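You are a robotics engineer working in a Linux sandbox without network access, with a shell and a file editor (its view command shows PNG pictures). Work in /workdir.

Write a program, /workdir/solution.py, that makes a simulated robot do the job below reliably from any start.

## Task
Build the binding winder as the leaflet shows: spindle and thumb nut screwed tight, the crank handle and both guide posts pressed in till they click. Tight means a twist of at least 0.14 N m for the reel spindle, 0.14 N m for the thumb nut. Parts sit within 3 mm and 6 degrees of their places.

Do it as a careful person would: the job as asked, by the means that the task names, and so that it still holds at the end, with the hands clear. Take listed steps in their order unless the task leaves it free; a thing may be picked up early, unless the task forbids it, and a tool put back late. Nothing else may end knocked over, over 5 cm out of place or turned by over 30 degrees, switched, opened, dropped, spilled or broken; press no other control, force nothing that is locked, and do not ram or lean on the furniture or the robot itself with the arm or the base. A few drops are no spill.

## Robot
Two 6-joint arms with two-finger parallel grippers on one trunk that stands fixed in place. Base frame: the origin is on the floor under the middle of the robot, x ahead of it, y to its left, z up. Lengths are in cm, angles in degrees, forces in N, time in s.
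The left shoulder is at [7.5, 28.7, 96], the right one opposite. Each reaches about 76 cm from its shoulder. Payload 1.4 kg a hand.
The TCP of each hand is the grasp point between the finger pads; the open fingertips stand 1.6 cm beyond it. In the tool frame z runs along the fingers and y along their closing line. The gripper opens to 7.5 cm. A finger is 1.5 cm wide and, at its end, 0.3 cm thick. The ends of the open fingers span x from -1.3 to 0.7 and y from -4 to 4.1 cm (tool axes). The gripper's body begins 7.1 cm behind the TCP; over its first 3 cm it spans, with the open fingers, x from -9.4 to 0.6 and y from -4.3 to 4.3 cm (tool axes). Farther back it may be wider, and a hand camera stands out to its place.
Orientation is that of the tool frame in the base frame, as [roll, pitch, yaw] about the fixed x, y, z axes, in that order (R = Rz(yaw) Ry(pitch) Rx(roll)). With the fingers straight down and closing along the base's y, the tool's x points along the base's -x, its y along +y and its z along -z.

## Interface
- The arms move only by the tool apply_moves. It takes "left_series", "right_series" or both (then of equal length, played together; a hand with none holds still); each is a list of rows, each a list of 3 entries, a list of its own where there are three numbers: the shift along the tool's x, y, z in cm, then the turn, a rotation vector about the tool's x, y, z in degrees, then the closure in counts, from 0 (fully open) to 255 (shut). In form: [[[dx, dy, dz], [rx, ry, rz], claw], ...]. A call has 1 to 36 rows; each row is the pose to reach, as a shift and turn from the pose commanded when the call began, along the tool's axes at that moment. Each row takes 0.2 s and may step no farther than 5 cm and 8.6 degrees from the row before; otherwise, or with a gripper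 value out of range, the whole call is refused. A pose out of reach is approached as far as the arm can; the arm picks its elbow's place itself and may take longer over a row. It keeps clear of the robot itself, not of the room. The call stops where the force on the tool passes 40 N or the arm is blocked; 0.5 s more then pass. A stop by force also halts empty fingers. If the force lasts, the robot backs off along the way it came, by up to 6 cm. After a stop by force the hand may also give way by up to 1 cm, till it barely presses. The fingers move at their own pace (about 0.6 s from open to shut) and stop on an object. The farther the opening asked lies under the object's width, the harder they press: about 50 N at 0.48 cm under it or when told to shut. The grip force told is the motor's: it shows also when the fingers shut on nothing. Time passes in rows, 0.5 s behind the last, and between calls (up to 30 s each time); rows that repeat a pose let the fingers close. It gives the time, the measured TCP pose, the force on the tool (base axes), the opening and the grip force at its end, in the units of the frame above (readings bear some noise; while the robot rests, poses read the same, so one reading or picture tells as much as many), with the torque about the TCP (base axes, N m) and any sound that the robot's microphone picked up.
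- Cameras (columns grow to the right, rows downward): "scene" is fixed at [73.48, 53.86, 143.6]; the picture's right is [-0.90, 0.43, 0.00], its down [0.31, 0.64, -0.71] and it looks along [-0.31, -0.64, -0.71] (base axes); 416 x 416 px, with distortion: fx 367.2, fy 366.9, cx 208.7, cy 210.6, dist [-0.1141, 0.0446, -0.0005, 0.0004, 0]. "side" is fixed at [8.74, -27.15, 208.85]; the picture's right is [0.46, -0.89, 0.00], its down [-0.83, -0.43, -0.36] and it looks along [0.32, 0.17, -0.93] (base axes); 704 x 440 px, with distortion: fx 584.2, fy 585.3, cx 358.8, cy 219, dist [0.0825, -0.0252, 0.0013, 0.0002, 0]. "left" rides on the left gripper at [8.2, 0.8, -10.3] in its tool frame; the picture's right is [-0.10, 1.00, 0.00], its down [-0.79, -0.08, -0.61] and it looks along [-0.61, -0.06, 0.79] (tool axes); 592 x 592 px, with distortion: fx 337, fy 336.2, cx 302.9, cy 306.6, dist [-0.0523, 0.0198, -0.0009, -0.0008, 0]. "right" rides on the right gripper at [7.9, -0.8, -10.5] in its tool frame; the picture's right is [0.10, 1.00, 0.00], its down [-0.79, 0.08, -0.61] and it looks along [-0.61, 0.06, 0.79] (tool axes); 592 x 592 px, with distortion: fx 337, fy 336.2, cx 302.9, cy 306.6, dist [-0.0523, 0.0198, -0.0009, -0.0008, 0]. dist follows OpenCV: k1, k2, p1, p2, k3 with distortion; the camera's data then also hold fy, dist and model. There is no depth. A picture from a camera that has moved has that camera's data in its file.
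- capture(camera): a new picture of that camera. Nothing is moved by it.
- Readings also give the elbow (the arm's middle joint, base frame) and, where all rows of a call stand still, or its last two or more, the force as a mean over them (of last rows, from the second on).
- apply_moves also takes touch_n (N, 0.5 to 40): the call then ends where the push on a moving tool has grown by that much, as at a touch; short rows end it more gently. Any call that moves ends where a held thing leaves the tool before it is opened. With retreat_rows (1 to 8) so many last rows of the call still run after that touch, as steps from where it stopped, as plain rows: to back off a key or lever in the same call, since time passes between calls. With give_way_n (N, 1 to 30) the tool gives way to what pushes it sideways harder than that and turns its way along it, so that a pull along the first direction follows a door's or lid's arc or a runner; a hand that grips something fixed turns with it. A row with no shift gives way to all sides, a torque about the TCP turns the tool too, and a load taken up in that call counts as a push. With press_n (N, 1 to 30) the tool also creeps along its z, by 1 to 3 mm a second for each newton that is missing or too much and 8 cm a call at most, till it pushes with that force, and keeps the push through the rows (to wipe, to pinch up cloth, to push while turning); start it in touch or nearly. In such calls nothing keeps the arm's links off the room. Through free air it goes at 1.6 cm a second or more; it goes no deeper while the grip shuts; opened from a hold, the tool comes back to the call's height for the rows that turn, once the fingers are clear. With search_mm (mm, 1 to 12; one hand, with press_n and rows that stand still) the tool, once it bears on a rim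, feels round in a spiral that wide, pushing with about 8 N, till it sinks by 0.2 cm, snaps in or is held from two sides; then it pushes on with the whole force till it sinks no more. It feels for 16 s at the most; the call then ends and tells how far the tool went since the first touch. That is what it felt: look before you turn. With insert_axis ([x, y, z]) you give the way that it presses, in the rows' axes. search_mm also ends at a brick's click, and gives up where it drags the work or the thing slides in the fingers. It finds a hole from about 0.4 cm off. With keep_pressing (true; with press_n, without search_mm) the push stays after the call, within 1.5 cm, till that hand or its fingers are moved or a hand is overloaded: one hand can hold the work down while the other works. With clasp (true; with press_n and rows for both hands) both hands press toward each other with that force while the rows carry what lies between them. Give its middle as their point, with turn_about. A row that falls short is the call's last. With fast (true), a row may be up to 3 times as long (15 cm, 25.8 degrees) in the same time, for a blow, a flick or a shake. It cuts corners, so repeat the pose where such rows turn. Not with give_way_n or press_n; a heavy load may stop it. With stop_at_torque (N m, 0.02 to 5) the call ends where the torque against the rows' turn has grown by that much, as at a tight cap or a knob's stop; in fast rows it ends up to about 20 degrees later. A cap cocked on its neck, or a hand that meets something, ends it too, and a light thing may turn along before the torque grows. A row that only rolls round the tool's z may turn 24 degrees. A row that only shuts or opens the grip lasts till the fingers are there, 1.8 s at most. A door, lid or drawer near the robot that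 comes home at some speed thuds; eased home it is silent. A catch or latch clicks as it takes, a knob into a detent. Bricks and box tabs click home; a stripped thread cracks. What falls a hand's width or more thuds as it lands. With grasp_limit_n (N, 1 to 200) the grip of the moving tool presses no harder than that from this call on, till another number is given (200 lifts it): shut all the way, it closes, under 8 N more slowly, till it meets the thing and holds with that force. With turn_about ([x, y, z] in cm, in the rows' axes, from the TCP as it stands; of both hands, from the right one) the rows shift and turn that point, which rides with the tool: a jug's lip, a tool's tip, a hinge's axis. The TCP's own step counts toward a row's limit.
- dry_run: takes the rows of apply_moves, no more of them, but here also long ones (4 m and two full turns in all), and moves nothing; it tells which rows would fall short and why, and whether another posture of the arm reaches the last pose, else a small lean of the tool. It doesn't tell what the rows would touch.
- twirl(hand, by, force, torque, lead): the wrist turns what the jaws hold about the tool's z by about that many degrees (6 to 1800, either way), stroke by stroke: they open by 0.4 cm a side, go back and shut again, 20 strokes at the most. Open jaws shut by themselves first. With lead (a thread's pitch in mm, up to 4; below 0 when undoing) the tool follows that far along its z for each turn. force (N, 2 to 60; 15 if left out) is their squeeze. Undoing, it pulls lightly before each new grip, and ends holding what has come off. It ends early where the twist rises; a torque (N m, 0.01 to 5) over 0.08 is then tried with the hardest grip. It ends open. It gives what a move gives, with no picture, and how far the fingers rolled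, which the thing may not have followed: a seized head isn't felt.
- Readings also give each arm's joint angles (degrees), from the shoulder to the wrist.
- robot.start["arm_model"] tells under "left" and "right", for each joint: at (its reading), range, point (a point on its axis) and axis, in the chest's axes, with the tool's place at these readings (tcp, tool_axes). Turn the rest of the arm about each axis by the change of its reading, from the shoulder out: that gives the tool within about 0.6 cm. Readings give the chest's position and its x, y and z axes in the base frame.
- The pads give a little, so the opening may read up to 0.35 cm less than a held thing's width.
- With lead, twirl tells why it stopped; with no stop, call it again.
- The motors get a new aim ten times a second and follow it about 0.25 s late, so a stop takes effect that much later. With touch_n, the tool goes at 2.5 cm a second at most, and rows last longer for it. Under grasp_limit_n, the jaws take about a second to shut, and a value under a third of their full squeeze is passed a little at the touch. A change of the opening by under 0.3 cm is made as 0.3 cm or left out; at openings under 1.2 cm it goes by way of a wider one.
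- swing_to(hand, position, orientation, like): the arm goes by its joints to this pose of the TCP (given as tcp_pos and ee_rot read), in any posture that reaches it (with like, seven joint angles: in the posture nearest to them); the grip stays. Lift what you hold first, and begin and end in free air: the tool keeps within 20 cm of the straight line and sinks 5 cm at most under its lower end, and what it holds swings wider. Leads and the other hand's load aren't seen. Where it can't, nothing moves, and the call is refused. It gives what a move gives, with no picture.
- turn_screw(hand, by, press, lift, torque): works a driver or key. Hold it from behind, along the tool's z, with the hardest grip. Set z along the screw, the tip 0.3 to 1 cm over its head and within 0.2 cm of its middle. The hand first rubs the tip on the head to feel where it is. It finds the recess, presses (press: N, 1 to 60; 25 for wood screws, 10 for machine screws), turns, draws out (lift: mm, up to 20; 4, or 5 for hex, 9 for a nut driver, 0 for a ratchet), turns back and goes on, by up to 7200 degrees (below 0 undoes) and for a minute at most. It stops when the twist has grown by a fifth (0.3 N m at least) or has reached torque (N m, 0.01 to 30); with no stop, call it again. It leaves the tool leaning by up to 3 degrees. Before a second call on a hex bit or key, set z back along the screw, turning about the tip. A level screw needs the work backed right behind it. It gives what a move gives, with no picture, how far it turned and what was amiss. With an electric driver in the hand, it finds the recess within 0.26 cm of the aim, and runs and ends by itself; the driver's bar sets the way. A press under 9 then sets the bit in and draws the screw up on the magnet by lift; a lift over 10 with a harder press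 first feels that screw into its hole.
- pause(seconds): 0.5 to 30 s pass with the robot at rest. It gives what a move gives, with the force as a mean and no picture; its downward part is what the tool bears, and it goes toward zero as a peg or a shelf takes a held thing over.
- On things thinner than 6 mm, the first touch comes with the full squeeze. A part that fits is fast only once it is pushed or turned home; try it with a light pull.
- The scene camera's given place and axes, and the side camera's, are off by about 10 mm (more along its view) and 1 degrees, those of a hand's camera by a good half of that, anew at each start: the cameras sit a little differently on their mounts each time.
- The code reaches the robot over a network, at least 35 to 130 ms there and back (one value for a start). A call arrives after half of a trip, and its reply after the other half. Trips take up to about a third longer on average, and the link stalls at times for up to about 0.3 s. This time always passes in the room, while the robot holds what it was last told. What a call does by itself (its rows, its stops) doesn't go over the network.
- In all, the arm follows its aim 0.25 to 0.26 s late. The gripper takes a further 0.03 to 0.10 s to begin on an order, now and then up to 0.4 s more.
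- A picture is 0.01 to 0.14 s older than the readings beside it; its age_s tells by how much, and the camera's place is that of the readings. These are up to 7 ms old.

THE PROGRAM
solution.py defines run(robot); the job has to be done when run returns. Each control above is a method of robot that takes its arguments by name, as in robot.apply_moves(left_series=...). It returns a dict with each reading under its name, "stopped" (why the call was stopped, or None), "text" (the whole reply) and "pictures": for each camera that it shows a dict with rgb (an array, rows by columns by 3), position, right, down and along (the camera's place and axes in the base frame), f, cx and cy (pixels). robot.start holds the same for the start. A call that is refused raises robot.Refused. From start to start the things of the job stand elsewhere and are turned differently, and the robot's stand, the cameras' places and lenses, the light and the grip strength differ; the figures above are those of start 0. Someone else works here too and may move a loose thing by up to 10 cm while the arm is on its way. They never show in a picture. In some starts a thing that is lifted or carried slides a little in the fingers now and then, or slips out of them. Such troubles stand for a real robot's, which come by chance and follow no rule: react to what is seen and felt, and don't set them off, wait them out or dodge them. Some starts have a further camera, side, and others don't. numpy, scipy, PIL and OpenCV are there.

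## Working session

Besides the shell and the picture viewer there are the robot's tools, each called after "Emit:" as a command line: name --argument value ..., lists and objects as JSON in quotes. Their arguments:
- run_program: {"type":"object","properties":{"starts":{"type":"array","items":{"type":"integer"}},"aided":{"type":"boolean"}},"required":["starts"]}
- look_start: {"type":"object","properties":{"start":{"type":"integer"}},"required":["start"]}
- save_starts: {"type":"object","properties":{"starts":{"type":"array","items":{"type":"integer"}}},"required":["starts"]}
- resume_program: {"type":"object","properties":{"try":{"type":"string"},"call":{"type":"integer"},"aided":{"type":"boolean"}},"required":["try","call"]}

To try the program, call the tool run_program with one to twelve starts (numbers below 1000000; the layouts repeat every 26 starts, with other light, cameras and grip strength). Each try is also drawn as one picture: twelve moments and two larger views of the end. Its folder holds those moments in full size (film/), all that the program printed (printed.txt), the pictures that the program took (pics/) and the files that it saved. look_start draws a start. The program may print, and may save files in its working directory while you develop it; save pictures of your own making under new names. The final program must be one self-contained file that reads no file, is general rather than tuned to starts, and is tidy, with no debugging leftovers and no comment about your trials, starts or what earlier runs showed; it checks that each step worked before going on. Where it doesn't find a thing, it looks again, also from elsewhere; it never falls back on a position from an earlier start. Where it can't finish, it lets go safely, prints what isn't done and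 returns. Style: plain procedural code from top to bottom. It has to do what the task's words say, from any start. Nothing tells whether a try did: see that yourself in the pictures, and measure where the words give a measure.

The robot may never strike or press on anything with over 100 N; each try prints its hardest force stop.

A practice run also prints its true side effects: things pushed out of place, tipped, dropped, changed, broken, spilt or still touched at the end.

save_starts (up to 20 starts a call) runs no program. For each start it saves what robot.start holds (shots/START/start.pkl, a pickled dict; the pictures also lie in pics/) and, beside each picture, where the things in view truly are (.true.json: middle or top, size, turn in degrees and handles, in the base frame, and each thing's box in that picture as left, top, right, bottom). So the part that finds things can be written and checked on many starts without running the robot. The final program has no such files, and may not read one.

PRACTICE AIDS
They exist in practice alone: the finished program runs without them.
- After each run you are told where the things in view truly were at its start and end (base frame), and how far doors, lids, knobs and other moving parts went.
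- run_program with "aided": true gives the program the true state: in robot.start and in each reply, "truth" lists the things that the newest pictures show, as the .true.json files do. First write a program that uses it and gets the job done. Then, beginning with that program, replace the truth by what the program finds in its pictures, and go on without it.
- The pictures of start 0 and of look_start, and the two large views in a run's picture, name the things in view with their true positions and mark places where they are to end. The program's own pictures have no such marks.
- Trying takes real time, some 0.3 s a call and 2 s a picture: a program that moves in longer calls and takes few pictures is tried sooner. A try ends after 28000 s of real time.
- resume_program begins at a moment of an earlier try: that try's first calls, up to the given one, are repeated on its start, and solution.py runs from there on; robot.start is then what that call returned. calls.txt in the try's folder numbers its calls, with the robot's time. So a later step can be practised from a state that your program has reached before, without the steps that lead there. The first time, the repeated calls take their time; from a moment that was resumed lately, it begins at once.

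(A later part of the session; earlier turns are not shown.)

View /workdir/v/a.png

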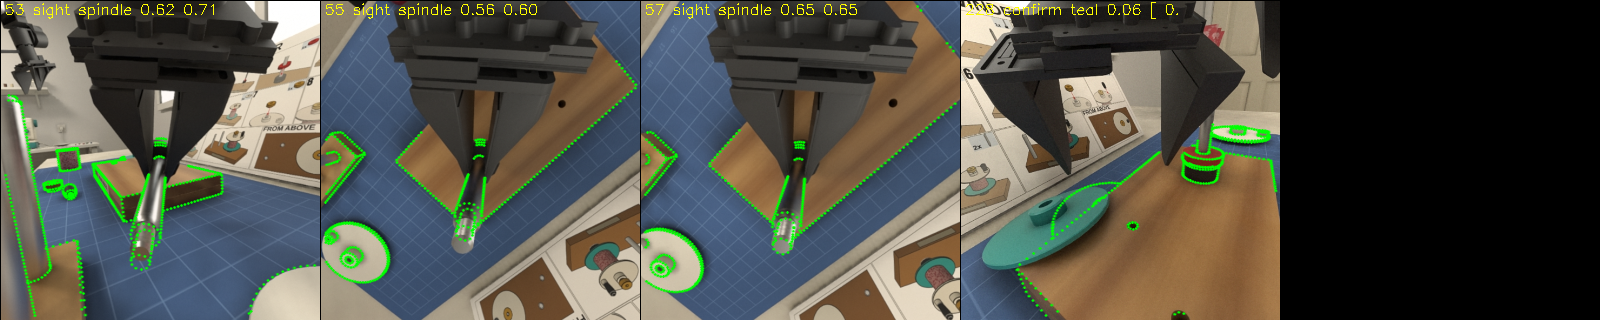

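```bash
cd /workdir; ls; wc -l src/*; cat mk.sh; cat src/a_head.py src/b_arm.py
```

```text
body.py
cal1.pkl
cal1.py
cal2.py
cal3.pkl
cal3.py
core.py
dbg.py
dims.py
ev.py
kin.py
lg.py
lib0.py
mk.sh
mont.py
o1.txt
o2.txt
old
pics
plot.py
replay.py
runs
shots
solution.py
src
start0
sv.py
t1.py
t10.py
t11.py
t2.py
t3.py
t4.py
t5.py
t6.py
t7.py
t8.py
t9.py
tr.py
v
vis.py
x_dbg.py
x_e.py
x_survey.py
  108 src/a_head.py
  307 src/b_arm.py
  131 src/c_shapes.py
  212 src/d_grid.py
  115 src/e_fit.py
  167 src/f_space.py
  235 src/g_survey.py
  173 src/h_plan.py
  128 src/i_act.py
  129 src/j_fit_on.py
   76 src/k_screw.py
  122 src/l_main.py
 1903 total
#!/bin/bash
# usage: mk.sh [extra files]  -> solution.py ; core.py is the same without extras
cd /workdir; cat src/*.py > core.py; cat src/*.py "$@" > solution.py; python3 -c "import ast;ast.parse(open('solution.py').read())"
"""Builds the binding winder: spindle, spacer, flanges, roll, nut, crank handle and guide posts.

Lengths are in cm, angles in degrees. The grid of the cutting mat is the reference for everything:
each hand picture is located on it, which also calibrates the arm that carries the camera.
"""
from types import SimpleNamespace

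import cv2
import numpy as np
from scipy.ndimage import gaussian_filter, map_coordinates
from scipy.optimize import least_squares
from scipy.spatial import ConvexHull, cKDTree
from scipy.spatial.transform import Rotation

HANDS = ("left", "right")
OTHER = {"left": "right", "right": "left"}
SIDE = {"left": 1, "right": -1}
UP = np.array([0.0, 0.0, 1.0])
MAT_Z = 74.3
MAT_HALF = np.array([18.5, 38.0])
CELL = 2.54

world = SimpleNamespace()


class Trouble(Exception):
    """A step did not work."""


# ---------------------------------------------------------------- poses

def spin(axis, angle):
    """Rotation matrices about the x, y or z axis."""
    a = np.radians(np.asarray(angle, float))
    R = np.zeros(a.shape + (3, 3))
    i, j = (axis + 1) % 3, (axis + 2) % 3
    R[..., axis, axis] = 1
    R[..., i, i] = R[..., j, j] = np.cos(a)
    R[..., j, i] = np.sin(a)
    R[..., i, j] = -np.sin(a)
    return R


def rot(vector):
    return Rotation.from_rotvec(np.asarray(vector, float), degrees=True).as_matrix()


def rotvec(R):
    return Rotation.from_matrix(R).as_rotvec(degrees=True)


def pose(p=(0, 0, 0), R=np.eye(3)):
    p, R = np.asarray(p, float), np.asarray(R, float)
    T = np.zeros(np.broadcast_shapes(p.shape[:-1], R.shape[:-2]) + (4, 4))
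    T[..., :3, :3], T[..., :3, 3], T[..., 3, 3] = R, p, 1
    return T


def inv(T):
    return np.linalg.inv(T)


def carry(T, points):
    return np.asarray(points, float) @ np.swapaxes(T[..., :3, :3], -1, -2) + (T[:3, 3] if T.ndim == 2 else T[..., None, :3, 3])


def shifted(T, by):
    return pose(by) @ T


def nudged(T, d):
    """T turned about its own origin by d[:3] and shifted by d[3:], both in world axes."""
    return pose(T[..., :3, 3] + d[..., 3:], rot(d[..., :3]) @ T[..., :3, :3])


def gap_between(A, B):
    """The nudge that takes B to A."""
    turn = A[..., :3, :3] @ np.swapaxes(B[..., :3, :3], -1, -2)
    return np.concatenate([rotvec(turn.reshape(-1, 3, 3)).reshape(turn.shape[:-1]), A[..., :3, 3] - B[..., :3, 3]], -1)


def turned(T, point, vector):
    return pose(point, rot(vector)) @ pose(-np.asarray(point, float)) @ T


def norm(v):
    return np.linalg.norm(v, axis=-1)


def unit(v):
    return v / np.maximum(norm(v), 1e-9)[..., None]


def wrap(angle):
    return (angle + 180) % 360 - 180


def heading(v):
    return np.degrees(np.arctan2(v[..., 1], v[..., 0]))


def tilt(T):
    return np.degrees(np.arccos(np.clip(T[2, 2], -1, 1)))


def tool_axes(azimuth, pitch):
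    """Fingers leaning by pitch from straight down toward azimuth, closing along a level line."""
    return spin(2, azimuth) @ spin(1, 180 - np.asarray(pitch, float))


# ---------------------------------------------------------------- the arms

# The error model of an arm: joint offsets, sag per N m, play, shoulder mount, camera mount.
ERROR_MEAN = np.array([0, 0, 0, 0, 0, 0, 0, .05, .05, .5, .55, .03, -.16, -.06, -.03, -.04, -.1, -.1,
                       0, -.8, 0, 0, 0, -.3, 0, 0, 0, 0, 0, 0])
ERROR_SPREAD = np.array([.01, .6, 1, 2.5, 1.2, 2.5, .001, .02, .06, .12, .15, .03, .03, .02, .02, .02, .03, .03,
                         .5, .6, 1.2, 2, 2, .5, .7, .7, .7, .6, .6, .6])
JOINT_NOISE = np.array([.07, .04, .04, .06, .07, .07])
LAG_MEAN = np.array([1, 1, 1, 1, 1, 1, 0, 0, -.15, 0, 0, 0, 0, -.01, 0, -.4, -.85, 0, .4])
LAG_SPREAD = np.array([.2, .1, .15, .15, .15, .2, .05, .15, .15, .15, .1, .1, 0, .02, .02, .3, .3, 0, .4])
RIPPLE = np.array([.12, .16, .26, .22, .14, .17])
STIFFNESS = np.radians([80, 80, 80, 10, 10, 10])


def shoulder(hand):
    return np.array([6.0, 30.0 * SIDE[hand], 96.0])


def chain(hand, q):
    """Tool poses, points on the joints' axes and those axes, for joint angles q."""
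    q = np.asarray(q, float)
    A = spin(2, q[..., 0])
    B = A @ spin(1, q[..., 1])
    C = B @ spin(1, q[..., 2] - 90)
    D = C @ spin(1, q[..., 3])
    E = D @ spin(2, q[..., 4])
    R = E @ spin(0, q[..., 5]) @ spin(1, 90)
    top = shoulder(hand) + 2 * A[..., 0]
    elbow = top + 26.4 * B[..., 2]
    wrist = elbow + C @ [24.5, 0, 6]
    neck = wrist + 7.4 * D[..., 0]
    points = np.stack([top - 2 * A[..., 0], top, elbow, wrist, neck, neck], -2)
    axes = np.stack([A[..., 2], A[..., 1], A[..., 1], A[..., 1], D[..., 2], E[..., 0]], -2)
    return pose(neck + R @ [4.4, 0, 16.635], R), points, axes


def solve(hand, T):
    """Joint angles for tool poses, and how many degrees are left to the nearest limit."""
    R = T[..., :3, :3]
    w = T[..., :3, 3] - R @ [4.4, 0, 16.635] - shoulder(hand)
    q1 = heading(w)
    M = spin(2, -q1) @ R
    z, x = M[..., 2], M[..., 0]
    dip = np.arctan2(-z[..., 2], z[..., 0])
    dip = np.where(dip < -np.pi / 2, dip + 2 * np.pi, dip)
    out, high = norm(w[..., :2]) - 2 - 7.4 * np.cos(dip), w[..., 2] + 7.4 * np.sin(dip)
    span = np.hypot(out, high)
    bend = np.arccos(np.clip((span ** 2 - 26.4 ** 2 - 25.224 ** 2) / (2 * 26.4 * 25.224), -1, 1))
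    q2 = np.degrees(np.arctan2(out, high) - np.arctan2(25.224 * np.sin(bend), 26.4 + 25.224 * np.cos(bend)))
    q3 = np.degrees(bend) + 13.76
    x0 = np.stack([-np.sin(dip), 0 * dip, -np.cos(dip)], -1)
    roll = np.arctan2((x * np.cross(z, x0)).sum(-1), (x * x0).sum(-1))
    q = np.stack([q1, q2, q3, np.degrees(dip) + 90 - q2 - q3, np.degrees(np.arcsin(np.clip(z[..., 1], -1, 1))), np.degrees(roll)], -1)
    room = np.min([(51.5 - span) * 5, 165 - q3, 88 - abs(q[..., 3]), 75 - abs(q[..., 4]), 118 - abs(q[..., 5]), 100 - abs(q1), q2 + 45], axis=0)
    return q, room


def jacobian(hand, q, point=None):
    """Turn (degrees) and shift (cm) of a point on the tool per degree of each joint."""
    T, points, axes = chain(hand, q)
    point = T[:3, 3] if point is None else point
    return np.vstack([axes.T, np.radians(np.cross(axes, point - points)).T])


def weight_torques(hand, q):
    """Roughly what gravity asks of each joint, in N m."""
    T, points, axes = chain(hand, q)
    hand_mass = T[..., :3, 3] - T[..., :3, :3] @ [2.4, 0, 7.6]
    places = np.stack([points[..., 2, :], points[..., 3, :], hand_mass], -2)
    beyond = np.array([[0, 0, 0], [1.2, 1.1, 1], [0, 1.1, 1], [0, 0, 1], [0, 0, 1], [0, 0, 1]])
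    levers = beyond @ places - beyond.sum(1)[:, None] * points
    return -0.098 * (np.cross(levers, UP) * axes).sum(-1)


def true_tool(hand, q, side, x):
    """Where the tool really is at joint readings q, with the play taken up to that side."""
    T = chain(hand, q + x[..., :6] + x[..., 6:12] * weight_torques(hand, q) + x[..., 12:18] * side)[0]
    return shoulder_error(hand, x) @ T


def shoulder_error(hand, x):
    return pose(shoulder(hand) + x[..., 21:24], rot(x[..., 18:21])) @ pose(-shoulder(hand))


def camera_mount(hand, x):
    return nudged(world.arm[hand].mount, x[..., 24:30])


def joints_for(hand, T):
    """The joint readings at which the tool really is at T, and the room left to the limits."""
    x = world.arm[hand].error
    q, room = solve(hand, inv(shoulder_error(hand, x)) @ T)
    q = q - x[:6] - x[6:12] * weight_torques(hand, q)
    return q, np.minimum(room, np.minimum(118 - abs(q[..., 5]), 88 - abs(q[..., 3])))


def tool(hand):
    arm = world.arm[hand]
    return true_tool(hand, arm.q + arm.slack, arm.side, arm.error)


def read_pose(reply, hand):
    return pose(reply[hand + "_tcp_pos"], Rotation.from_euler("xyz", reply[hand + "_ee_rot"], degrees=True).as_matrix())


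def read_joints(reply, hand):
    """The joint readings, sharpened by the finer reading of the tool's place."""
    q = (np.array(reply[hand + "_joint angles"])[[0, 1, 3, 4, 5, 6]] - [0, 0, 0, 0, 90, 0])
    q = q * [-SIDE[hand], 1, 1, 1, SIDE[hand], -SIDE[hand]]
    weight = 1 / np.array([.035] * 3 + [.006] * 3)
    A = np.vstack([jacobian(hand, q) * weight[:, None], np.eye(6) / .03])
    b = np.r_[gap_between(read_pose(reply, hand), chain(hand, q)[0]) * weight, np.zeros(6)]
    return q + np.linalg.lstsq(A, b, rcond=None)[0]


def take_readings(reply):
    for hand, arm in world.arm.items():
        if hand + "_tcp_pos" in reply:
            q = read_joints(reply, hand)
            arm.side = np.clip(arm.side + (q - arm.q) / .17, -1, 1)
            arm.slack = arm.slack * np.exp(-np.abs(q - arm.q) / [1, 6, 6, 6, 1, 1])
            arm.q, arm.gap = q, reply[hand + "_finger_gap"]
            arm.force = np.array(reply[hand + "_force"])
    world.reply = reply


def wake(robot):
    world.robot, world.arm = robot, {}
    for hand in HANDS:
        T, q = read_pose(robot.start, hand), read_joints(robot.start, hand)
        world.arm[hand] = SimpleNamespace(
            q=q, aim=q.copy(), side=np.zeros(6), slack=np.zeros(6), lead=np.zeros(6),
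            lag=LAG_MEAN.copy(), lag_spread=np.diag(LAG_SPREAD ** 2), opening=7.5, held=None, hold=None, grip=None,
            error=ERROR_MEAN.copy(), spread=np.diag(ERROR_SPREAD ** 2), sights=[],
            mount=inv(T) @ make_view(robot.start["pictures"][hand]).T)
    take_readings(robot.start)


def push_terms(hand, q, point=None):
    """By how much each joint's aim must lie ahead per N of push at a point of the tool."""
    return np.degrees(jacobian(hand, q, point)[3:].T) / 100 / STIFFNESS[:, None]


def lag_terms(hand, q, lead):
    """What makes the joints trail their aims: friction, bias, the arm's weight and that of the held part."""
    load = weight_torques(hand, q)
    friction = np.array([.31, .5, 1, .72, .63, .7]) + np.array([0, .085, 0, .15, .4, 0]) * np.abs(load)
    return np.column_stack([np.diag(lead * friction), np.eye(6), np.diag(load), push_terms(hand, q)[:, 2] * (world.arm[hand].held is not None)])


def learn_lag(hand, sliding):
    arm = world.arm[hand]
    H = lag_terms(hand, arm.q, arm.lead)[sliding]
    arm.lag_spread = arm.lag_spread + np.diag((LAG_SPREAD / 12) ** 2)
    gain = arm.lag_spread @ H.T @ np.linalg.inv(H @ arm.lag_spread @ H.T + np.diag(RIPPLE[sliding] ** 2))
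    arm.lag = arm.lag + gain @ np.clip((arm.aim - arm.q)[sliding] - H @ arm.lag, -1, 1)
    arm.lag_spread = arm.lag_spread - gain @ H @ arm.lag_spread


def rest(hand):
    """Sets the arm's aim to where it is, which leaves no doubt about the aim."""
    arm = world.arm[hand]
    arm.aim, arm.lead, T = arm.q, np.zeros(6), chain(hand, arm.q)[0]
    try:
        take_readings(world.robot.swing_to(hand=hand, position=T[:3, 3].tolist(), like=world.reply[hand + "_joint angles"],
                                           orientation=Rotation.from_matrix(T[:3, :3]).as_euler("xyz", degrees=True).tolist()))
    except world.robot.Refused:
        note("REFUSED")
        pass


def check_grips():
    """Notices when the fingers have shut where a part should be. It is then expected on the mat below."""
    for hand, arm in world.arm.items():
        if arm.held and arm.gap < .45 * min(arm.hold.width, 1.4):
            name, T = arm.held, place_of(arm.held)
            world.things[name], arm.held = shifted(T, (MAT_Z - T[2, 3]) * UP), None
            raise Trouble("the " + name + " slipped out of the fingers")


def send(hand, aims, openings, **options):
    """Plays joint aims, one per row."""
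    arm = world.arm[hand]
    path, gaps = [arm.aim], [arm.opening]
    for aim, opening in zip(aims, np.broadcast_to(openings, len(aims))):
        step = gap_between(chain(hand, aim)[0], chain(hand, path[-1])[0])
        count = int(max(norm(step[:3]) / 7.5, norm(step[3:]) / 4.3)) + 1
        path += list(np.linspace(path[-1], aim, count + 1)[1:])
        gaps += [opening] * count
    world.heard = ""
    for first in range(1, len(path), 36):
        T = inv(chain(hand, arm.aim)[0]) @ chain(hand, path[first:first + 36])[0]
        rows = [[t[:3, 3].tolist(), rotvec(t[:3, :3]).tolist(), int(round(255 - 34 * np.clip(gap, 0, 7.5)))]
                for t, gap in zip(T, gaps[first:])]
        reply = world.robot.apply_moves(**{hand + "_series": rows}, **options)
        arm.aim, arm.opening = path[first + len(rows) - 1], gaps[first + len(rows) - 1]
        take_readings(reply)
        world.heard += str(reply.get("heard", ""))
        if reply["stopped"]:
            note("STOP", hand, reply["stopped"], arm.gap)
            world.arm[OTHER[hand]].aim = world.arm[OTHER[hand]].q
            rest(hand)
        check_grips()
        if reply["stopped"]:
            return False
    return True


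def aims_for(hand, path, push=None):
    """Aims for a path of joint readings: ahead by the lag, and by what a push (N) needs."""
    arm, aims = world.arm[hand], []
    before = arm.q
    for q, force in zip(path, np.broadcast_to(0.0 if push is None else push, (len(path), 3))):
        arm.lead = np.clip(arm.lead * np.where(np.abs(q - before) > 1e-4, 1, .5) + (q - before) / .05, -1, 1)
        aims.append(q + lag_terms(hand, q, arm.lead) @ arm.lag + push_terms(hand, q) @ force)
        before = q
    return np.array(aims)


def drive(hand, path, opening=None, push=None, **options):
    """Follows joint readings, one per row."""
    arm = world.arm[hand]
    start, side = arm.q, arm.side
    for step in np.diff(np.vstack([start, path]), axis=0):
        side = np.clip(side + step / .17, -1, 1)
    done = send(hand, aims_for(hand, path, push), arm.opening if opening is None else opening, **options)
    arm.side = np.where(np.abs(path - start).max(0) > 1, side, arm.side)
    if done and push is None:
        learn_lag(hand, (np.abs(arm.lead) == 1) & (((arm.q - start) * arm.lead > .15) | ((path[-1] - arm.q) * arm.lead > 0)))
    return done


def paced(hand, path, speed, ease=True):
    """The joint path in rows of at most speed cm, slowing down toward its end."""
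    path = np.asarray(path)
    T = chain(hand, path)[0]
    steps = gap_between(T[1:], T[:-1])
    length = np.r_[0, np.cumsum(np.max([norm(steps[:, 3:]), norm(steps[:, :3]) / 2, np.abs(np.diff(path, axis=0)).max(1) / 2.5], axis=0) + 1e-9)]
    marks, step = [length[-1]], min(speed, .12) if ease else speed
    while marks[-1] - step > .3 * step:
        marks.append(marks[-1] - step)
        step = min(speed, step * 1.5, max(.6, .6 * marks[-1]))
    return np.column_stack([np.interp(marks[::-1], length, column) for column in path.T])


def line(A, B):
    """Poses along the straight way from A to B."""
    d = gap_between(B, A)
    count = int(max(norm(d[3:]), norm(d[:3]) / 3)) + 2
    return nudged(A, np.linspace(0, 1, count + 1)[:, None] * d)


def joint_path(hand, poses):
    """Joint readings along tool poses, starting from the present ones and allowing for the play."""
    arm = world.arm[hand]
    path, room = joints_for(hand, np.asarray(poses))
    if room[1:].min() < min(0, room[0]) - .2:
        raise Trouble("out of reach")
    side = arm.side
    for i in range(1, len(path)):
        side = np.clip(side + (path[i] - path[i - 1] + (arm.error[12:18] * side + arm.slack) * -(i > 1)) / .17, -1, 1)
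        path[i] -= arm.error[12:18] * side + arm.slack
    path[0] = arm.q
    return path


def glide(hand, goal, speed=1.0, **options):
    """Takes the tool straight to a pose."""
    return drive(hand, paced(hand, joint_path(hand, line(tool(hand), goal)), speed), **options)


def set_fingers(hand, opening, force=None, rows=2):
    options = {} if force is None else {"grasp_limit_n": force}
    return send(hand, [world.arm[hand].aim] * rows, opening, **options)


def sinking(hand, point):
    """The way a point on the tool goes per cm that the shoulder alone lowers it, and the degrees that takes."""
    way = jacobian(hand, world.arm[hand].q, point)[3:, 1]
    return way / -way[2], -1 / way[2]


def home_in(hand, goal, point, tolerance=.05, high=0.0, height_tolerance=.2):
    """Brings the tool near a pose by small moves of few joints; what counts most is where the given point of it is sideways.

    With high, it stops that far above, such that the shoulder alone will lower it onto the pose."""
    arm, local = world.arm[hand], carry(inv(goal), point)
    for attempt in range(12):
        here = carry(tool(hand), local)
        down = sinking(hand, here)[0]
        W = np.diag(1 / np.array([1.0, 1.0, 2.5, tolerance, tolerance, height_tolerance]))
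        W[3:5, 5] = down[:2] / tolerance * (high > 0)
        miss = W @ np.r_[gap_between(goal, tool(hand))[:3], point - high * down - here]
        if max(norm(miss[:2]), abs(miss[2]), norm(miss[3:5]), abs(miss[5])) < 1 + attempt / 12:
            return attempt
        J, best = W @ jacobian(hand, arm.q, here), (np.inf, None)
        for choice in range(1, 64):
            moving = (choice >> np.arange(6)) & 1
            A = J * moving
            step = np.linalg.solve(A.T @ A + np.eye(6) * .3, A.T @ miss)
            best = min(best, (((miss - A @ step) ** 2).sum() + .3 * (step ** 2).sum() + ((.6 * A * RIPPLE) ** 2).sum(), step), key=lambda b: b[0])
        step = best[1]
        step = step - arm.error[12:18] * (np.sign(step) - arm.side) * (step != 0)
        drive(hand, arm.q + np.outer([.5, .85, 1], step))
    return -1
```

```bash
cd /workdir; cat src/c_shapes.py src/d_grid.py
```

```text
# ---------------------------------------------------------------- shapes

def circle(radius, z, x=0.0, y=0.0, count=16):
    a = np.arange(count) * 2 * np.pi / count
    return np.column_stack([x + radius * np.cos(a), y + radius * np.sin(a), np.full(count, z)])


def corners(x, y, z):
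    return np.array([[a, b, c] for a in x for b in y for c in z], float)


def hull(points):
    """A convex body: its faces' planes, its vertices and its bounding ball."""
    points = np.asarray(points, float)
    middle = (points.min(0) + points.max(0)) / 2
    return SimpleNamespace(planes=np.unique(ConvexHull(points).equations.round(5), axis=0), points=points,
                           middle=middle, radius=norm(points - middle).max())


def skin(body, spacing):
    """Points all over a convex body, about that far apart."""
    points = [body.points]
    for triangle in body.points[ConvexHull(body.points).simplices]:
        n = int(2 * norm(triangle - np.roll(triangle, 1, 0)).max() / spacing) + 1
        points.append(np.array([(i, j, n - i - j) for i in range(n + 1) for j in range(n + 1 - i)]) @ triangle / n)
    points = np.vstack(points)
    return points[np.unique(np.round(points / spacing), axis=0, return_index=True)[1]]


def shape(cones=(), holes=(), box=None):
    """Cones are (r0, r1, z0, z1, x, y), holes (r, z, x, y); a box is its length, width and height."""
    cones = [tuple(c) + (0, 0)[:6 - len(c)] for c in cones]
    bodies = [hull(np.vstack([circle(r0, z0, x, y), circle(r1, z1, x, y)])) for r0, r1, z0, z1, x, y in cones]
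    if box:
        bodies.append(hull(corners((-box[0] / 2, box[0] / 2), (-box[1] / 2, box[1] / 2), (0, box[2]))))
    rims = {(r, z, x, y) for r0, r1, z0, z1, x, y in cones for r, z in ((r0, z0), (r1, z1))}
    rims |= {tuple(h) + (0, 0)[:4 - len(h)] for h in holes}
    return SimpleNamespace(cones=cones, rims=sorted(rims), box=box, bodies=bodies, top=max(b.points[:, 2].max() for b in bodies),
                           skin=np.vstack([skin(b, 1.5) for b in bodies]))


#DIMS
BASE_TOP = 2.7
STUD = np.array([4.5, 0, BASE_TOP])
POST_HOLES = np.array([[-6.0, 2.5, BASE_TOP], [-10.0, -2.5, BASE_TOP]])
BLOCK_SEATS = np.array([[x, 0, .6] for x in (-4.2, 0, 4.2)])
SOCKET = np.array([4.55, 0, 2.05])
SHAPES = {
    "base": shape([(.4, .4, BASE_TOP, 3.95, *STUD[:2]), (.4, .3, 3.95, 4.1, *STUD[:2])],
                  [(.37, BASE_TOP, *hole[:2]) for hole in POST_HOLES], (26, 13.6, BASE_TOP)),
    "block": shape([], [(.33, 1.8, *seat[:2]) for seat in BLOCK_SEATS], (13, 4.5, 1.8)),
    "spindle": shape([(1.8, 1.8, 0, 1.6), (1.8, 1.6, 1.6, 1.8), (.6, .6, 1.8, 10.7), (.32, .32, 10.7, 11.95)], [(.4, 0)]),
    "spacer": shape([(2, 2, 0, .9)], [(.62, .9), (.62, 0)]),
    "teal": shape([(5.6, 5.6, 0, .33), (1.5, 1.5, .33, 1.58)], [(.6, 1.58), (.6, 0)]),
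    "roll": shape([(2.8, 2.8, 0, 5.8)], [(1.63, 5.8), (1.63, 0)]),
    "cream": shape([(1.5, 1.5, 0, .88), (5.62, 5.62, .88, 1.16), (1.35, 1.35, 1.16, 2.38), (.81, .81, 1.16, SOCKET[2], *SOCKET[:2])],
                   [(.6, 2.38), (.38, SOCKET[2], *SOCKET[:2])]),
    "nut": shape([(1, 1, 0, .5), (1.45, 1.45, .5, 1.45)], [(.37, 1.45), (.37, 0)]),
    "crank": shape([(.15, .26, 0, .15), (.26, .26, .15, .75), (.7, .94, .75, 3.3), (.94, .58, 3.3, 3.63)]),
    "post": shape([(.35, .35, 0, 1.2), (.7, .7, 1.2, 10.65), (.7, .52, 10.65, 10.92)]),
}
#END

# One finger, with its pad at y = 0, and the rest of the hand; all in the tool frame.
FINGER = [hull([(-.6, 0, 1.55), (.55, 0, 1.55), (-.6, .3, 1.55), (.55, .3, 1.55), (-2.6, .9, -.8), (.6, .9, -.8),
                (-5.1, 0, -3.5), (-5.1, 2.3, -3.5), (-5.1, 0, -6.2), (-5.1, 3.0, -6.2), (.8, 0, -6.2), (.8, 3.0, -6.2), (.8, 2.6, -5)]),
          hull([(-5.1, y, z) for y in (0, 2.6) for z in (-3.5, -7.1)] + [(-9.4, y, z) for y in (0, 2.6) for z in (-5.3, -7.1)])]
FINGERS = {1: FINGER, -1: [hull(body.points * [1, -1, 1]) for body in FINGER]}
PALM = [hull(corners((-9.4, .8), (-4.4, 4.4), (-8.8, -6.2))),
        hull(np.vstack([circle(3.1, z, -4.4, count=8) for z in (-8.8, -20)])),
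        hull(corners((-1.5, 7), (-1.2, 1.2), (-12.8, -12))),
        hull(corners((-1.1, 1.1), (-2.1, 2.1), (-1.1, 1.1)) @ spin(1, 37.6) + (8.4, 0, -12.2))]
FINGER_SKIN = np.vstack([skin(FINGER[0], 1.3), skin(FINGER[1], 2)] + [body.points for body in FINGER])
PALM_SKIN = np.vstack([skin(body, 2.2) for body in PALM] + [PALM[3].points])


def hand_bodies(T, gap, camera=True):
    fingers = [(T @ pose((0, s * gap / 2, 0)), body) for s in (1, -1) for body in FINGERS[s]]
    return fingers + [(T, body) for body in PALM[:4 if camera else 2]]


def hand_skin(gap):
    finger = FINGER_SKIN + [0, gap / 2, 0]
    return np.vstack([finger, finger * [1, -1, 1], PALM_SKIN])


def blocked(points, eye, bodies, margin):
    """Which points lie behind one of the convex bodies, grown by margin, as seen from eye."""
    hidden = np.zeros(len(points), bool)
    way = unit(points - eye)
    for T, body in bodies:
        middle = carry(T, body.middle) - eye
        k = np.nonzero(~hidden & (middle @ middle - np.maximum(way @ middle, 0) ** 2 < (body.radius + .5) ** 2))[0]
        if len(k):
            normals = body.planes[:, :3] @ T[:3, :3].T
            near = (points[k] - T[:3, 3]) @ normals.T + body.planes[:, 3] - margin
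            rate = (eye - points[k]) @ normals.T
            t = -near / np.where(np.abs(rate) < 1e-9, 1e-9, rate)
            hidden[k] = np.where(rate < 0, t, 0).max(1).clip(0) < np.where(rate >= 0, t, 1).min(1).clip(max=1)
    return hidden


def outline(form, eye, spacing):
    """Points on the edges of a shape as seen from eye, and the edges' directions; all in the shape's frame."""
    points, ways = [], []

    def add_line(a, b):
        count = int(norm(b - a) / spacing) + 1
        points.append(a + np.outer((np.arange(count) + .5) / count, b - a))
        ways.append(np.tile(unit(b - a), (count, 1)))

    for r, z, x, y in form.rims:
        ring = circle(r, z, x, y, int(np.clip(6.3 * r / spacing, 10, 90)))
        points.append(ring)
        ways.append(np.cross(UP, ring - (x, y, z)) / r)
    for r0, r1, z0, z1, x, y in form.cones:
        level = eye[:2] - (x, y)
        edge_on = (r0 + (r1 - r0) * (eye[2] - z0) / (z1 - z0)) / max(norm(level), 1e-6)
        if abs(edge_on) < 1:
            for a in np.radians(heading(level)) + np.arccos(edge_on) * np.array([1, -1]):
                out = np.array([np.cos(a), np.sin(a), 0])
                add_line(r0 * out + (x, y, z0), r1 * out + (x, y, z1))
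    if form.box:
        c = form.bodies[-1].points
        for i, j in [(i, i + bit) for i in range(8) for bit in (1, 2, 4) if not i & bit]:
            add_line(c[i], c[j])
    points, ways = np.vstack(points), np.vstack(ways)
    seen = ~blocked(points, eye, [(np.eye(4), body) for body in form.bodies], -.01)
    return points[seen], ways[seen]


# ---------------------------------------------------------------- cameras and the mat's grid

def make_view(picture):
    U, _, V = np.linalg.svd(np.column_stack([picture["right"], picture["down"], picture["along"]]))
    K = np.array([[picture["f"], 0, picture["cx"]], [0, picture.get("fy", picture["f"]), picture["cy"]], [0, 0, 1.0]])
    return SimpleNamespace(T=pose(picture["position"], U @ V), K=K, dist=np.array(picture.get("dist", np.zeros(5)), float),
                           rgb=picture["rgb"], smooth=cv2.GaussianBlur(picture["rgb"].astype(np.float32), (0, 0), 1.0))


def project(view, points, T=None):
    """Pixels of world points; what lies behind or far beside the camera lands outside the picture."""
    T = view.T if T is None else T
    c = (np.asarray(points, float) - T[:3, 3]) @ T[:3, :3]
    x, y = c[..., 0] / np.maximum(c[..., 2], 1e-3), c[..., 1] / np.maximum(c[..., 2], 1e-3)
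    k1, k2, p1, p2, k3 = view.dist
    r2 = np.minimum(x * x + y * y, 2.2)
    g = 1 + r2 * (k1 + r2 * (k2 + r2 * k3))
    bent = np.stack([x * g + 2 * p1 * x * y + p2 * (r2 + 2 * x * x), y * g + p1 * (r2 + 2 * y * y) + 2 * p2 * x * y], -1)
    return np.where(c[..., 2:] > 1, np.clip(bent, -5, 5), -5) * view.K[[0, 1], [0, 1]] + view.K[:2, 2]


def rays(view, pixels):
    flat = cv2.undistortPointsIter(np.asarray(pixels, float).reshape(-1, 1, 2), view.K, view.dist, None, None, (3, 20, 1e-9))
    return np.column_stack([flat.reshape(-1, 2), np.ones(len(flat))])


def drop(T, directions, z=MAT_Z):
    """Where camera rays meet a level plane."""
    d = directions @ T[:3, :3].T
    return T[:2, 3] + d[:, :2] * ((z - T[2, 3]) / np.minimum(d[:, 2], -.02))[:, None]


def in_picture(view, pixels, margin=3):
    return ((pixels > margin) & (pixels < np.array(view.rgb.shape[1::-1]) - 1 - margin)).all(-1)


def pick_pixels(image, pixels):
    flat = np.asarray(pixels, np.float32).reshape(-1, 2)
    padded = np.resize(flat, (len(flat) // 1024 + 1, 1024, 2))
    values = cv2.remap(image, padded, None, cv2.INTER_LINEAR, borderMode=cv2.BORDER_REPLICATE)
    return values.reshape((-1,) + image.shape[2:])[:len(flat)].reshape(pixels.shape[:-1] + image.shape[2:])


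def is_blue(colours):
    r, g, b = np.moveaxis(colours, -1, 0)
    return (b > 1.28 * r + 3) & (b > 1.13 * g) & (g > 1.08 * r)


def grid_points(view):
    """Points on the mat's light lines, and the lines' directions there."""
    blue = cv2.morphologyEx(is_blue(view.smooth).astype(np.uint8), cv2.MORPH_CLOSE, np.ones((3, 3), np.uint8))
    inside = cv2.erode(blue, np.ones((7, 7), np.uint8), borderValue=0) > 0
    if inside.sum() < 500:
        return np.zeros((0, 2)), np.zeros((0, 2))
    light = np.log(view.rgb.astype(np.float32).sum(2) + 30)
    gx, gy, xx, xy, yy = (gaussian_filter(light, 1.4, order=o) for o in ((0, 1), (1, 0), (0, 2), (1, 1), (2, 0)))
    angle = .5 * np.arctan2(-2 * gaussian_filter(xy * inside, 2.5), -gaussian_filter((xx - yy) * inside, 2.5))
    nx, ny = np.cos(angle), np.sin(angle)
    ridge = -(xx * nx * nx + 2 * xy * nx * ny + yy * ny * ny)
    offset = (gx * nx + gy * ny) / np.maximum(ridge, 1e-9)
    y, x = np.nonzero(inside & (np.abs(offset) < .55) & (ridge > max(.004, 2.5 * np.median(np.abs(ridge[inside])))))
    if len(x) < 50:
        return np.zeros((0, 2)), np.zeros((0, 2))
    points = np.column_stack([x + (nx * offset)[y, x], y + (ny * offset)[y, x]])
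    some = points[::1 + len(points) // 3000]
    reach, near = cKDTree(points).query(some, 9)
    centred = points[near] - points[near].mean(1, keepdims=True)
    spread, way = np.linalg.eigh(np.einsum("nki,nkj->nij", centred, centred) / 9)
    straight = (spread[:, 0] < .12) & (reach[:, -1] < 9)
    return some[straight], way[straight, :, 1]


def whole_cells(view, T):
    """By how many cells the camera must shift for the mat's border to fit, and how clear that is."""
    shift, clear = np.zeros(2), np.zeros(2)
    cells = np.array([0, -1, 1, -2, 2])
    for a in (0, 1):
        along = np.arange(-MAT_HALF[1 - a], MAT_HALF[1 - a], .25)
        X = np.zeros((5, 2, 2, len(along), 3)) + [*world.mat, MAT_Z]
        X[..., 1 - a] += along
        X[..., a] += (np.outer([-1, 1], MAT_HALF[a] + np.array([-.45, .45])) - CELL * cells[:, None, None])[..., None]
        pixels = project(view, X, T)
        blue, seen = is_blue(pick_pixels(view.smooth, pixels)), in_picture(view, pixels).all(2)
        score = (seen * (1 * (blue[:, :, 0] & ~blue[:, :, 1]) - blue[:, :, 1])).sum((1, 2)) - 3 * np.abs(cells)
        shift[a], clear[a] = CELL * cells[np.argmax(score)], np.diff(np.sort(score))[-1]
    return shift, clear


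def locate_on_grid(view, rough):
    """The camera's pose and its covariance from the grid alone, or None. A rough start is first searched around."""
    pixels, way = grid_points(view)
    if len(pixels) < 40:
        return None
    at, along, across = rays(view, pixels), rays(view, pixels + way), rays(view, pixels + way[:, ::-1] * [1, -1])
    spot = drop(view.T, at)
    keep = (norm(drop(view.T, across) - spot) < CELL / 7) & (np.abs(spot - world.mat) < MAT_HALF + (9 if rough else -1.5)).all(1)
    at, along, across = at[keep], along[keep], across[keep]
    if len(at) < (300 if rough else 40):
        return None
    n, origin, d = np.arange(len(at)), world.mat + [CELL / 2, 0], np.zeros(6)

    def slants(turn):
        T = nudged(view.T, np.r_[turn, 0, 0, 0])
        a, b = drop(T, along) - drop(T, at), drop(T, across) - drop(T, at)
        axis = (np.abs(a[:, 1]) < np.abs(a[:, 0])).astype(int)
        return np.degrees(np.arctan(a[n, axis] / (b[n, axis] + 1e-12))), axis

    if rough:
        d[:3] = least_squares(lambda turn: np.r_[slants(turn)[0], turn] / 3, d[:3], loss="cauchy").x
    slant, axis = slants(d[:3])
    good = np.abs(slant) < 8
    if good.sum() < 30:
        return None
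    if rough:
        spot = drop(nudged(view.T, d), at)
        weight = good / (1 + (norm(spot - np.median(spot[good], axis=0)) / 8) ** 2)
        lifts = np.arange(-2.5, 2.51, .1)
        waves = weight * np.exp(2j * np.pi / CELL * np.outer(1 + lifts / (view.T[2, 3] - MAT_Z), (spot - view.T[:2, 3])[n, axis]))
        waves = np.column_stack([waves[:, axis == a].sum(1) for a in (0, 1)])
        best = np.argmax(np.abs(waves).sum(1))
        d[3:5] = (origin - view.T[:2, 3] - np.angle(waves[best]) * CELL / 2 / np.pi + CELL / 2) % CELL - CELL / 2
        d[5] = lifts[best]

    def misses(d):
        T = nudged(view.T, d)
        spot = drop(T, at)
        off = ((spot - origin)[n, axis] + CELL / 2) % CELL - CELL / 2
        return (off / np.maximum(np.abs((drop(T, across) - spot)[n, axis]), 1e-3))[good]

    loose = np.array([3, 3, 3, 1.5, 1.5, 1.5]) * (1 if rough else .3)
    for scale in (3, 1.5, .6):
        fit = least_squares(lambda d: np.r_[misses(d) / scale, d / loose], d, loss="cauchy", max_nfev=15)
        d = fit.x
    if np.mean(np.abs(misses(d)) < 1) < .75:
        return None
    clear = np.full(2, np.inf)
    if rough:
        shift, clear = whole_cells(view, nudged(view.T, d))
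        d[3:5] += shift
    lines = fit.jac[:-6]
    return nudged(view.T, d), np.linalg.inv(lines.T @ lines / 8 + np.diag(1 / (3 * loose) ** 2)), clear


def camera_model(hand, q, side, x):
    return true_tool(hand, q, side, x) @ camera_mount(hand, x)


def camera_slopes(hand, q, side):
    """The modelled camera poses, and how they move with each error parameter."""
    x = world.arm[hand].error
    T = camera_model(hand, q, side, x)
    slopes = [gap_between(camera_model(hand, q, side, x + e * 1e-4), T) / 1e-4 for e in np.eye(len(x))]
    return T, np.stack(slopes, -1)


def joint_scatter(slopes):
    """The covariance of the camera's pose that no calibration removes."""
    J = slopes[..., :6] * JOINT_NOISE
    return J @ np.swapaxes(J, -1, -2) + np.diag([.02] * 3 + [.012] * 3) ** 2


def calibrate(hand):
    """Fits the arm's error model to all the pictures located so far."""
    arm = world.arm[hand]
    q, side, T, cov = (np.array(column) for column in zip(*arm.sights))
    for _ in range(3 if len(q) < 12 else 1):
        model, slopes = camera_slopes(hand, q, side)
        white = np.linalg.inv(np.linalg.cholesky(cov + joint_scatter(slopes)))
        miss, A = (white @ gap_between(T, model)[..., None])[..., 0], white @ slopes
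        step = np.zeros(30)
        weight = np.ones(len(q))
        for _ in range(4):
            normal = np.einsum("n,nki,nkj->ij", weight, A, A) + np.diag(ERROR_SPREAD ** -2)
            step = np.linalg.solve(normal, np.einsum("n,nki,nk->i", weight, A, miss) + (ERROR_MEAN - arm.error) / ERROR_SPREAD ** 2)
            weight = 1 / (1 + ((miss - A @ step) ** 2).sum(1) / 25)
        arm.error, arm.spread = arm.error + step, np.linalg.inv(normal)


def look(hand, loaded=False):
    """Takes a hand picture and locates it. Unless the hand bears on something, it refines the calibration."""
    arm = world.arm[hand]
    view = make_view(world.robot.capture(camera=hand)["pictures"][hand])
    view.hand = hand
    note(tag=view)
    model, slopes = camera_slopes(hand, arm.q, arm.side)
    doubt = slopes @ arm.spread @ slopes.T
    rough = loaded or np.sqrt(np.diag(doubt))[:3].max() > .25
    view.T = model
    found = locate_on_grid(view, rough) or (None if rough else locate_on_grid(view, True))
    view.located = found is not None
    if found:
        T, cov, clear = found
        sure = np.sqrt(np.diag(doubt))[3:5] < .45
        T[:2, 3] -= sure * CELL * np.round((T[:2, 3] - model[:2, 3]) / CELL)
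        view.located = (sure | (clear > 12)).all()
    if view.located:
        if not loaded and np.sqrt(np.diag(cov))[:3].max() < .3:
            arm.sights.append((arm.q, arm.side, T, cov))
            calibrate(hand)
            model, slopes = camera_slopes(hand, arm.q, arm.side)
        prior = joint_scatter(slopes) * (25 if loaded else 2) + slopes @ arm.spread @ slopes.T
        pull = np.linalg.solve(prior + cov, gap_between(T, model))
        view.T = nudged(model, prior @ pull)
        arm.slack = JOINT_NOISE ** 2 * (25 if loaded else 2) * (slopes[:, :6].T @ pull)
        view.miss = gap_between(T, model)
    else:
        view.T = tool(hand) @ camera_mount(hand, arm.error)
    view.tool = view.T @ inv(camera_mount(hand, arm.error))
    view.hands = {h: (view.tool if h == hand else tool(h), world.arm[h].gap) for h in HANDS}
    return view
```

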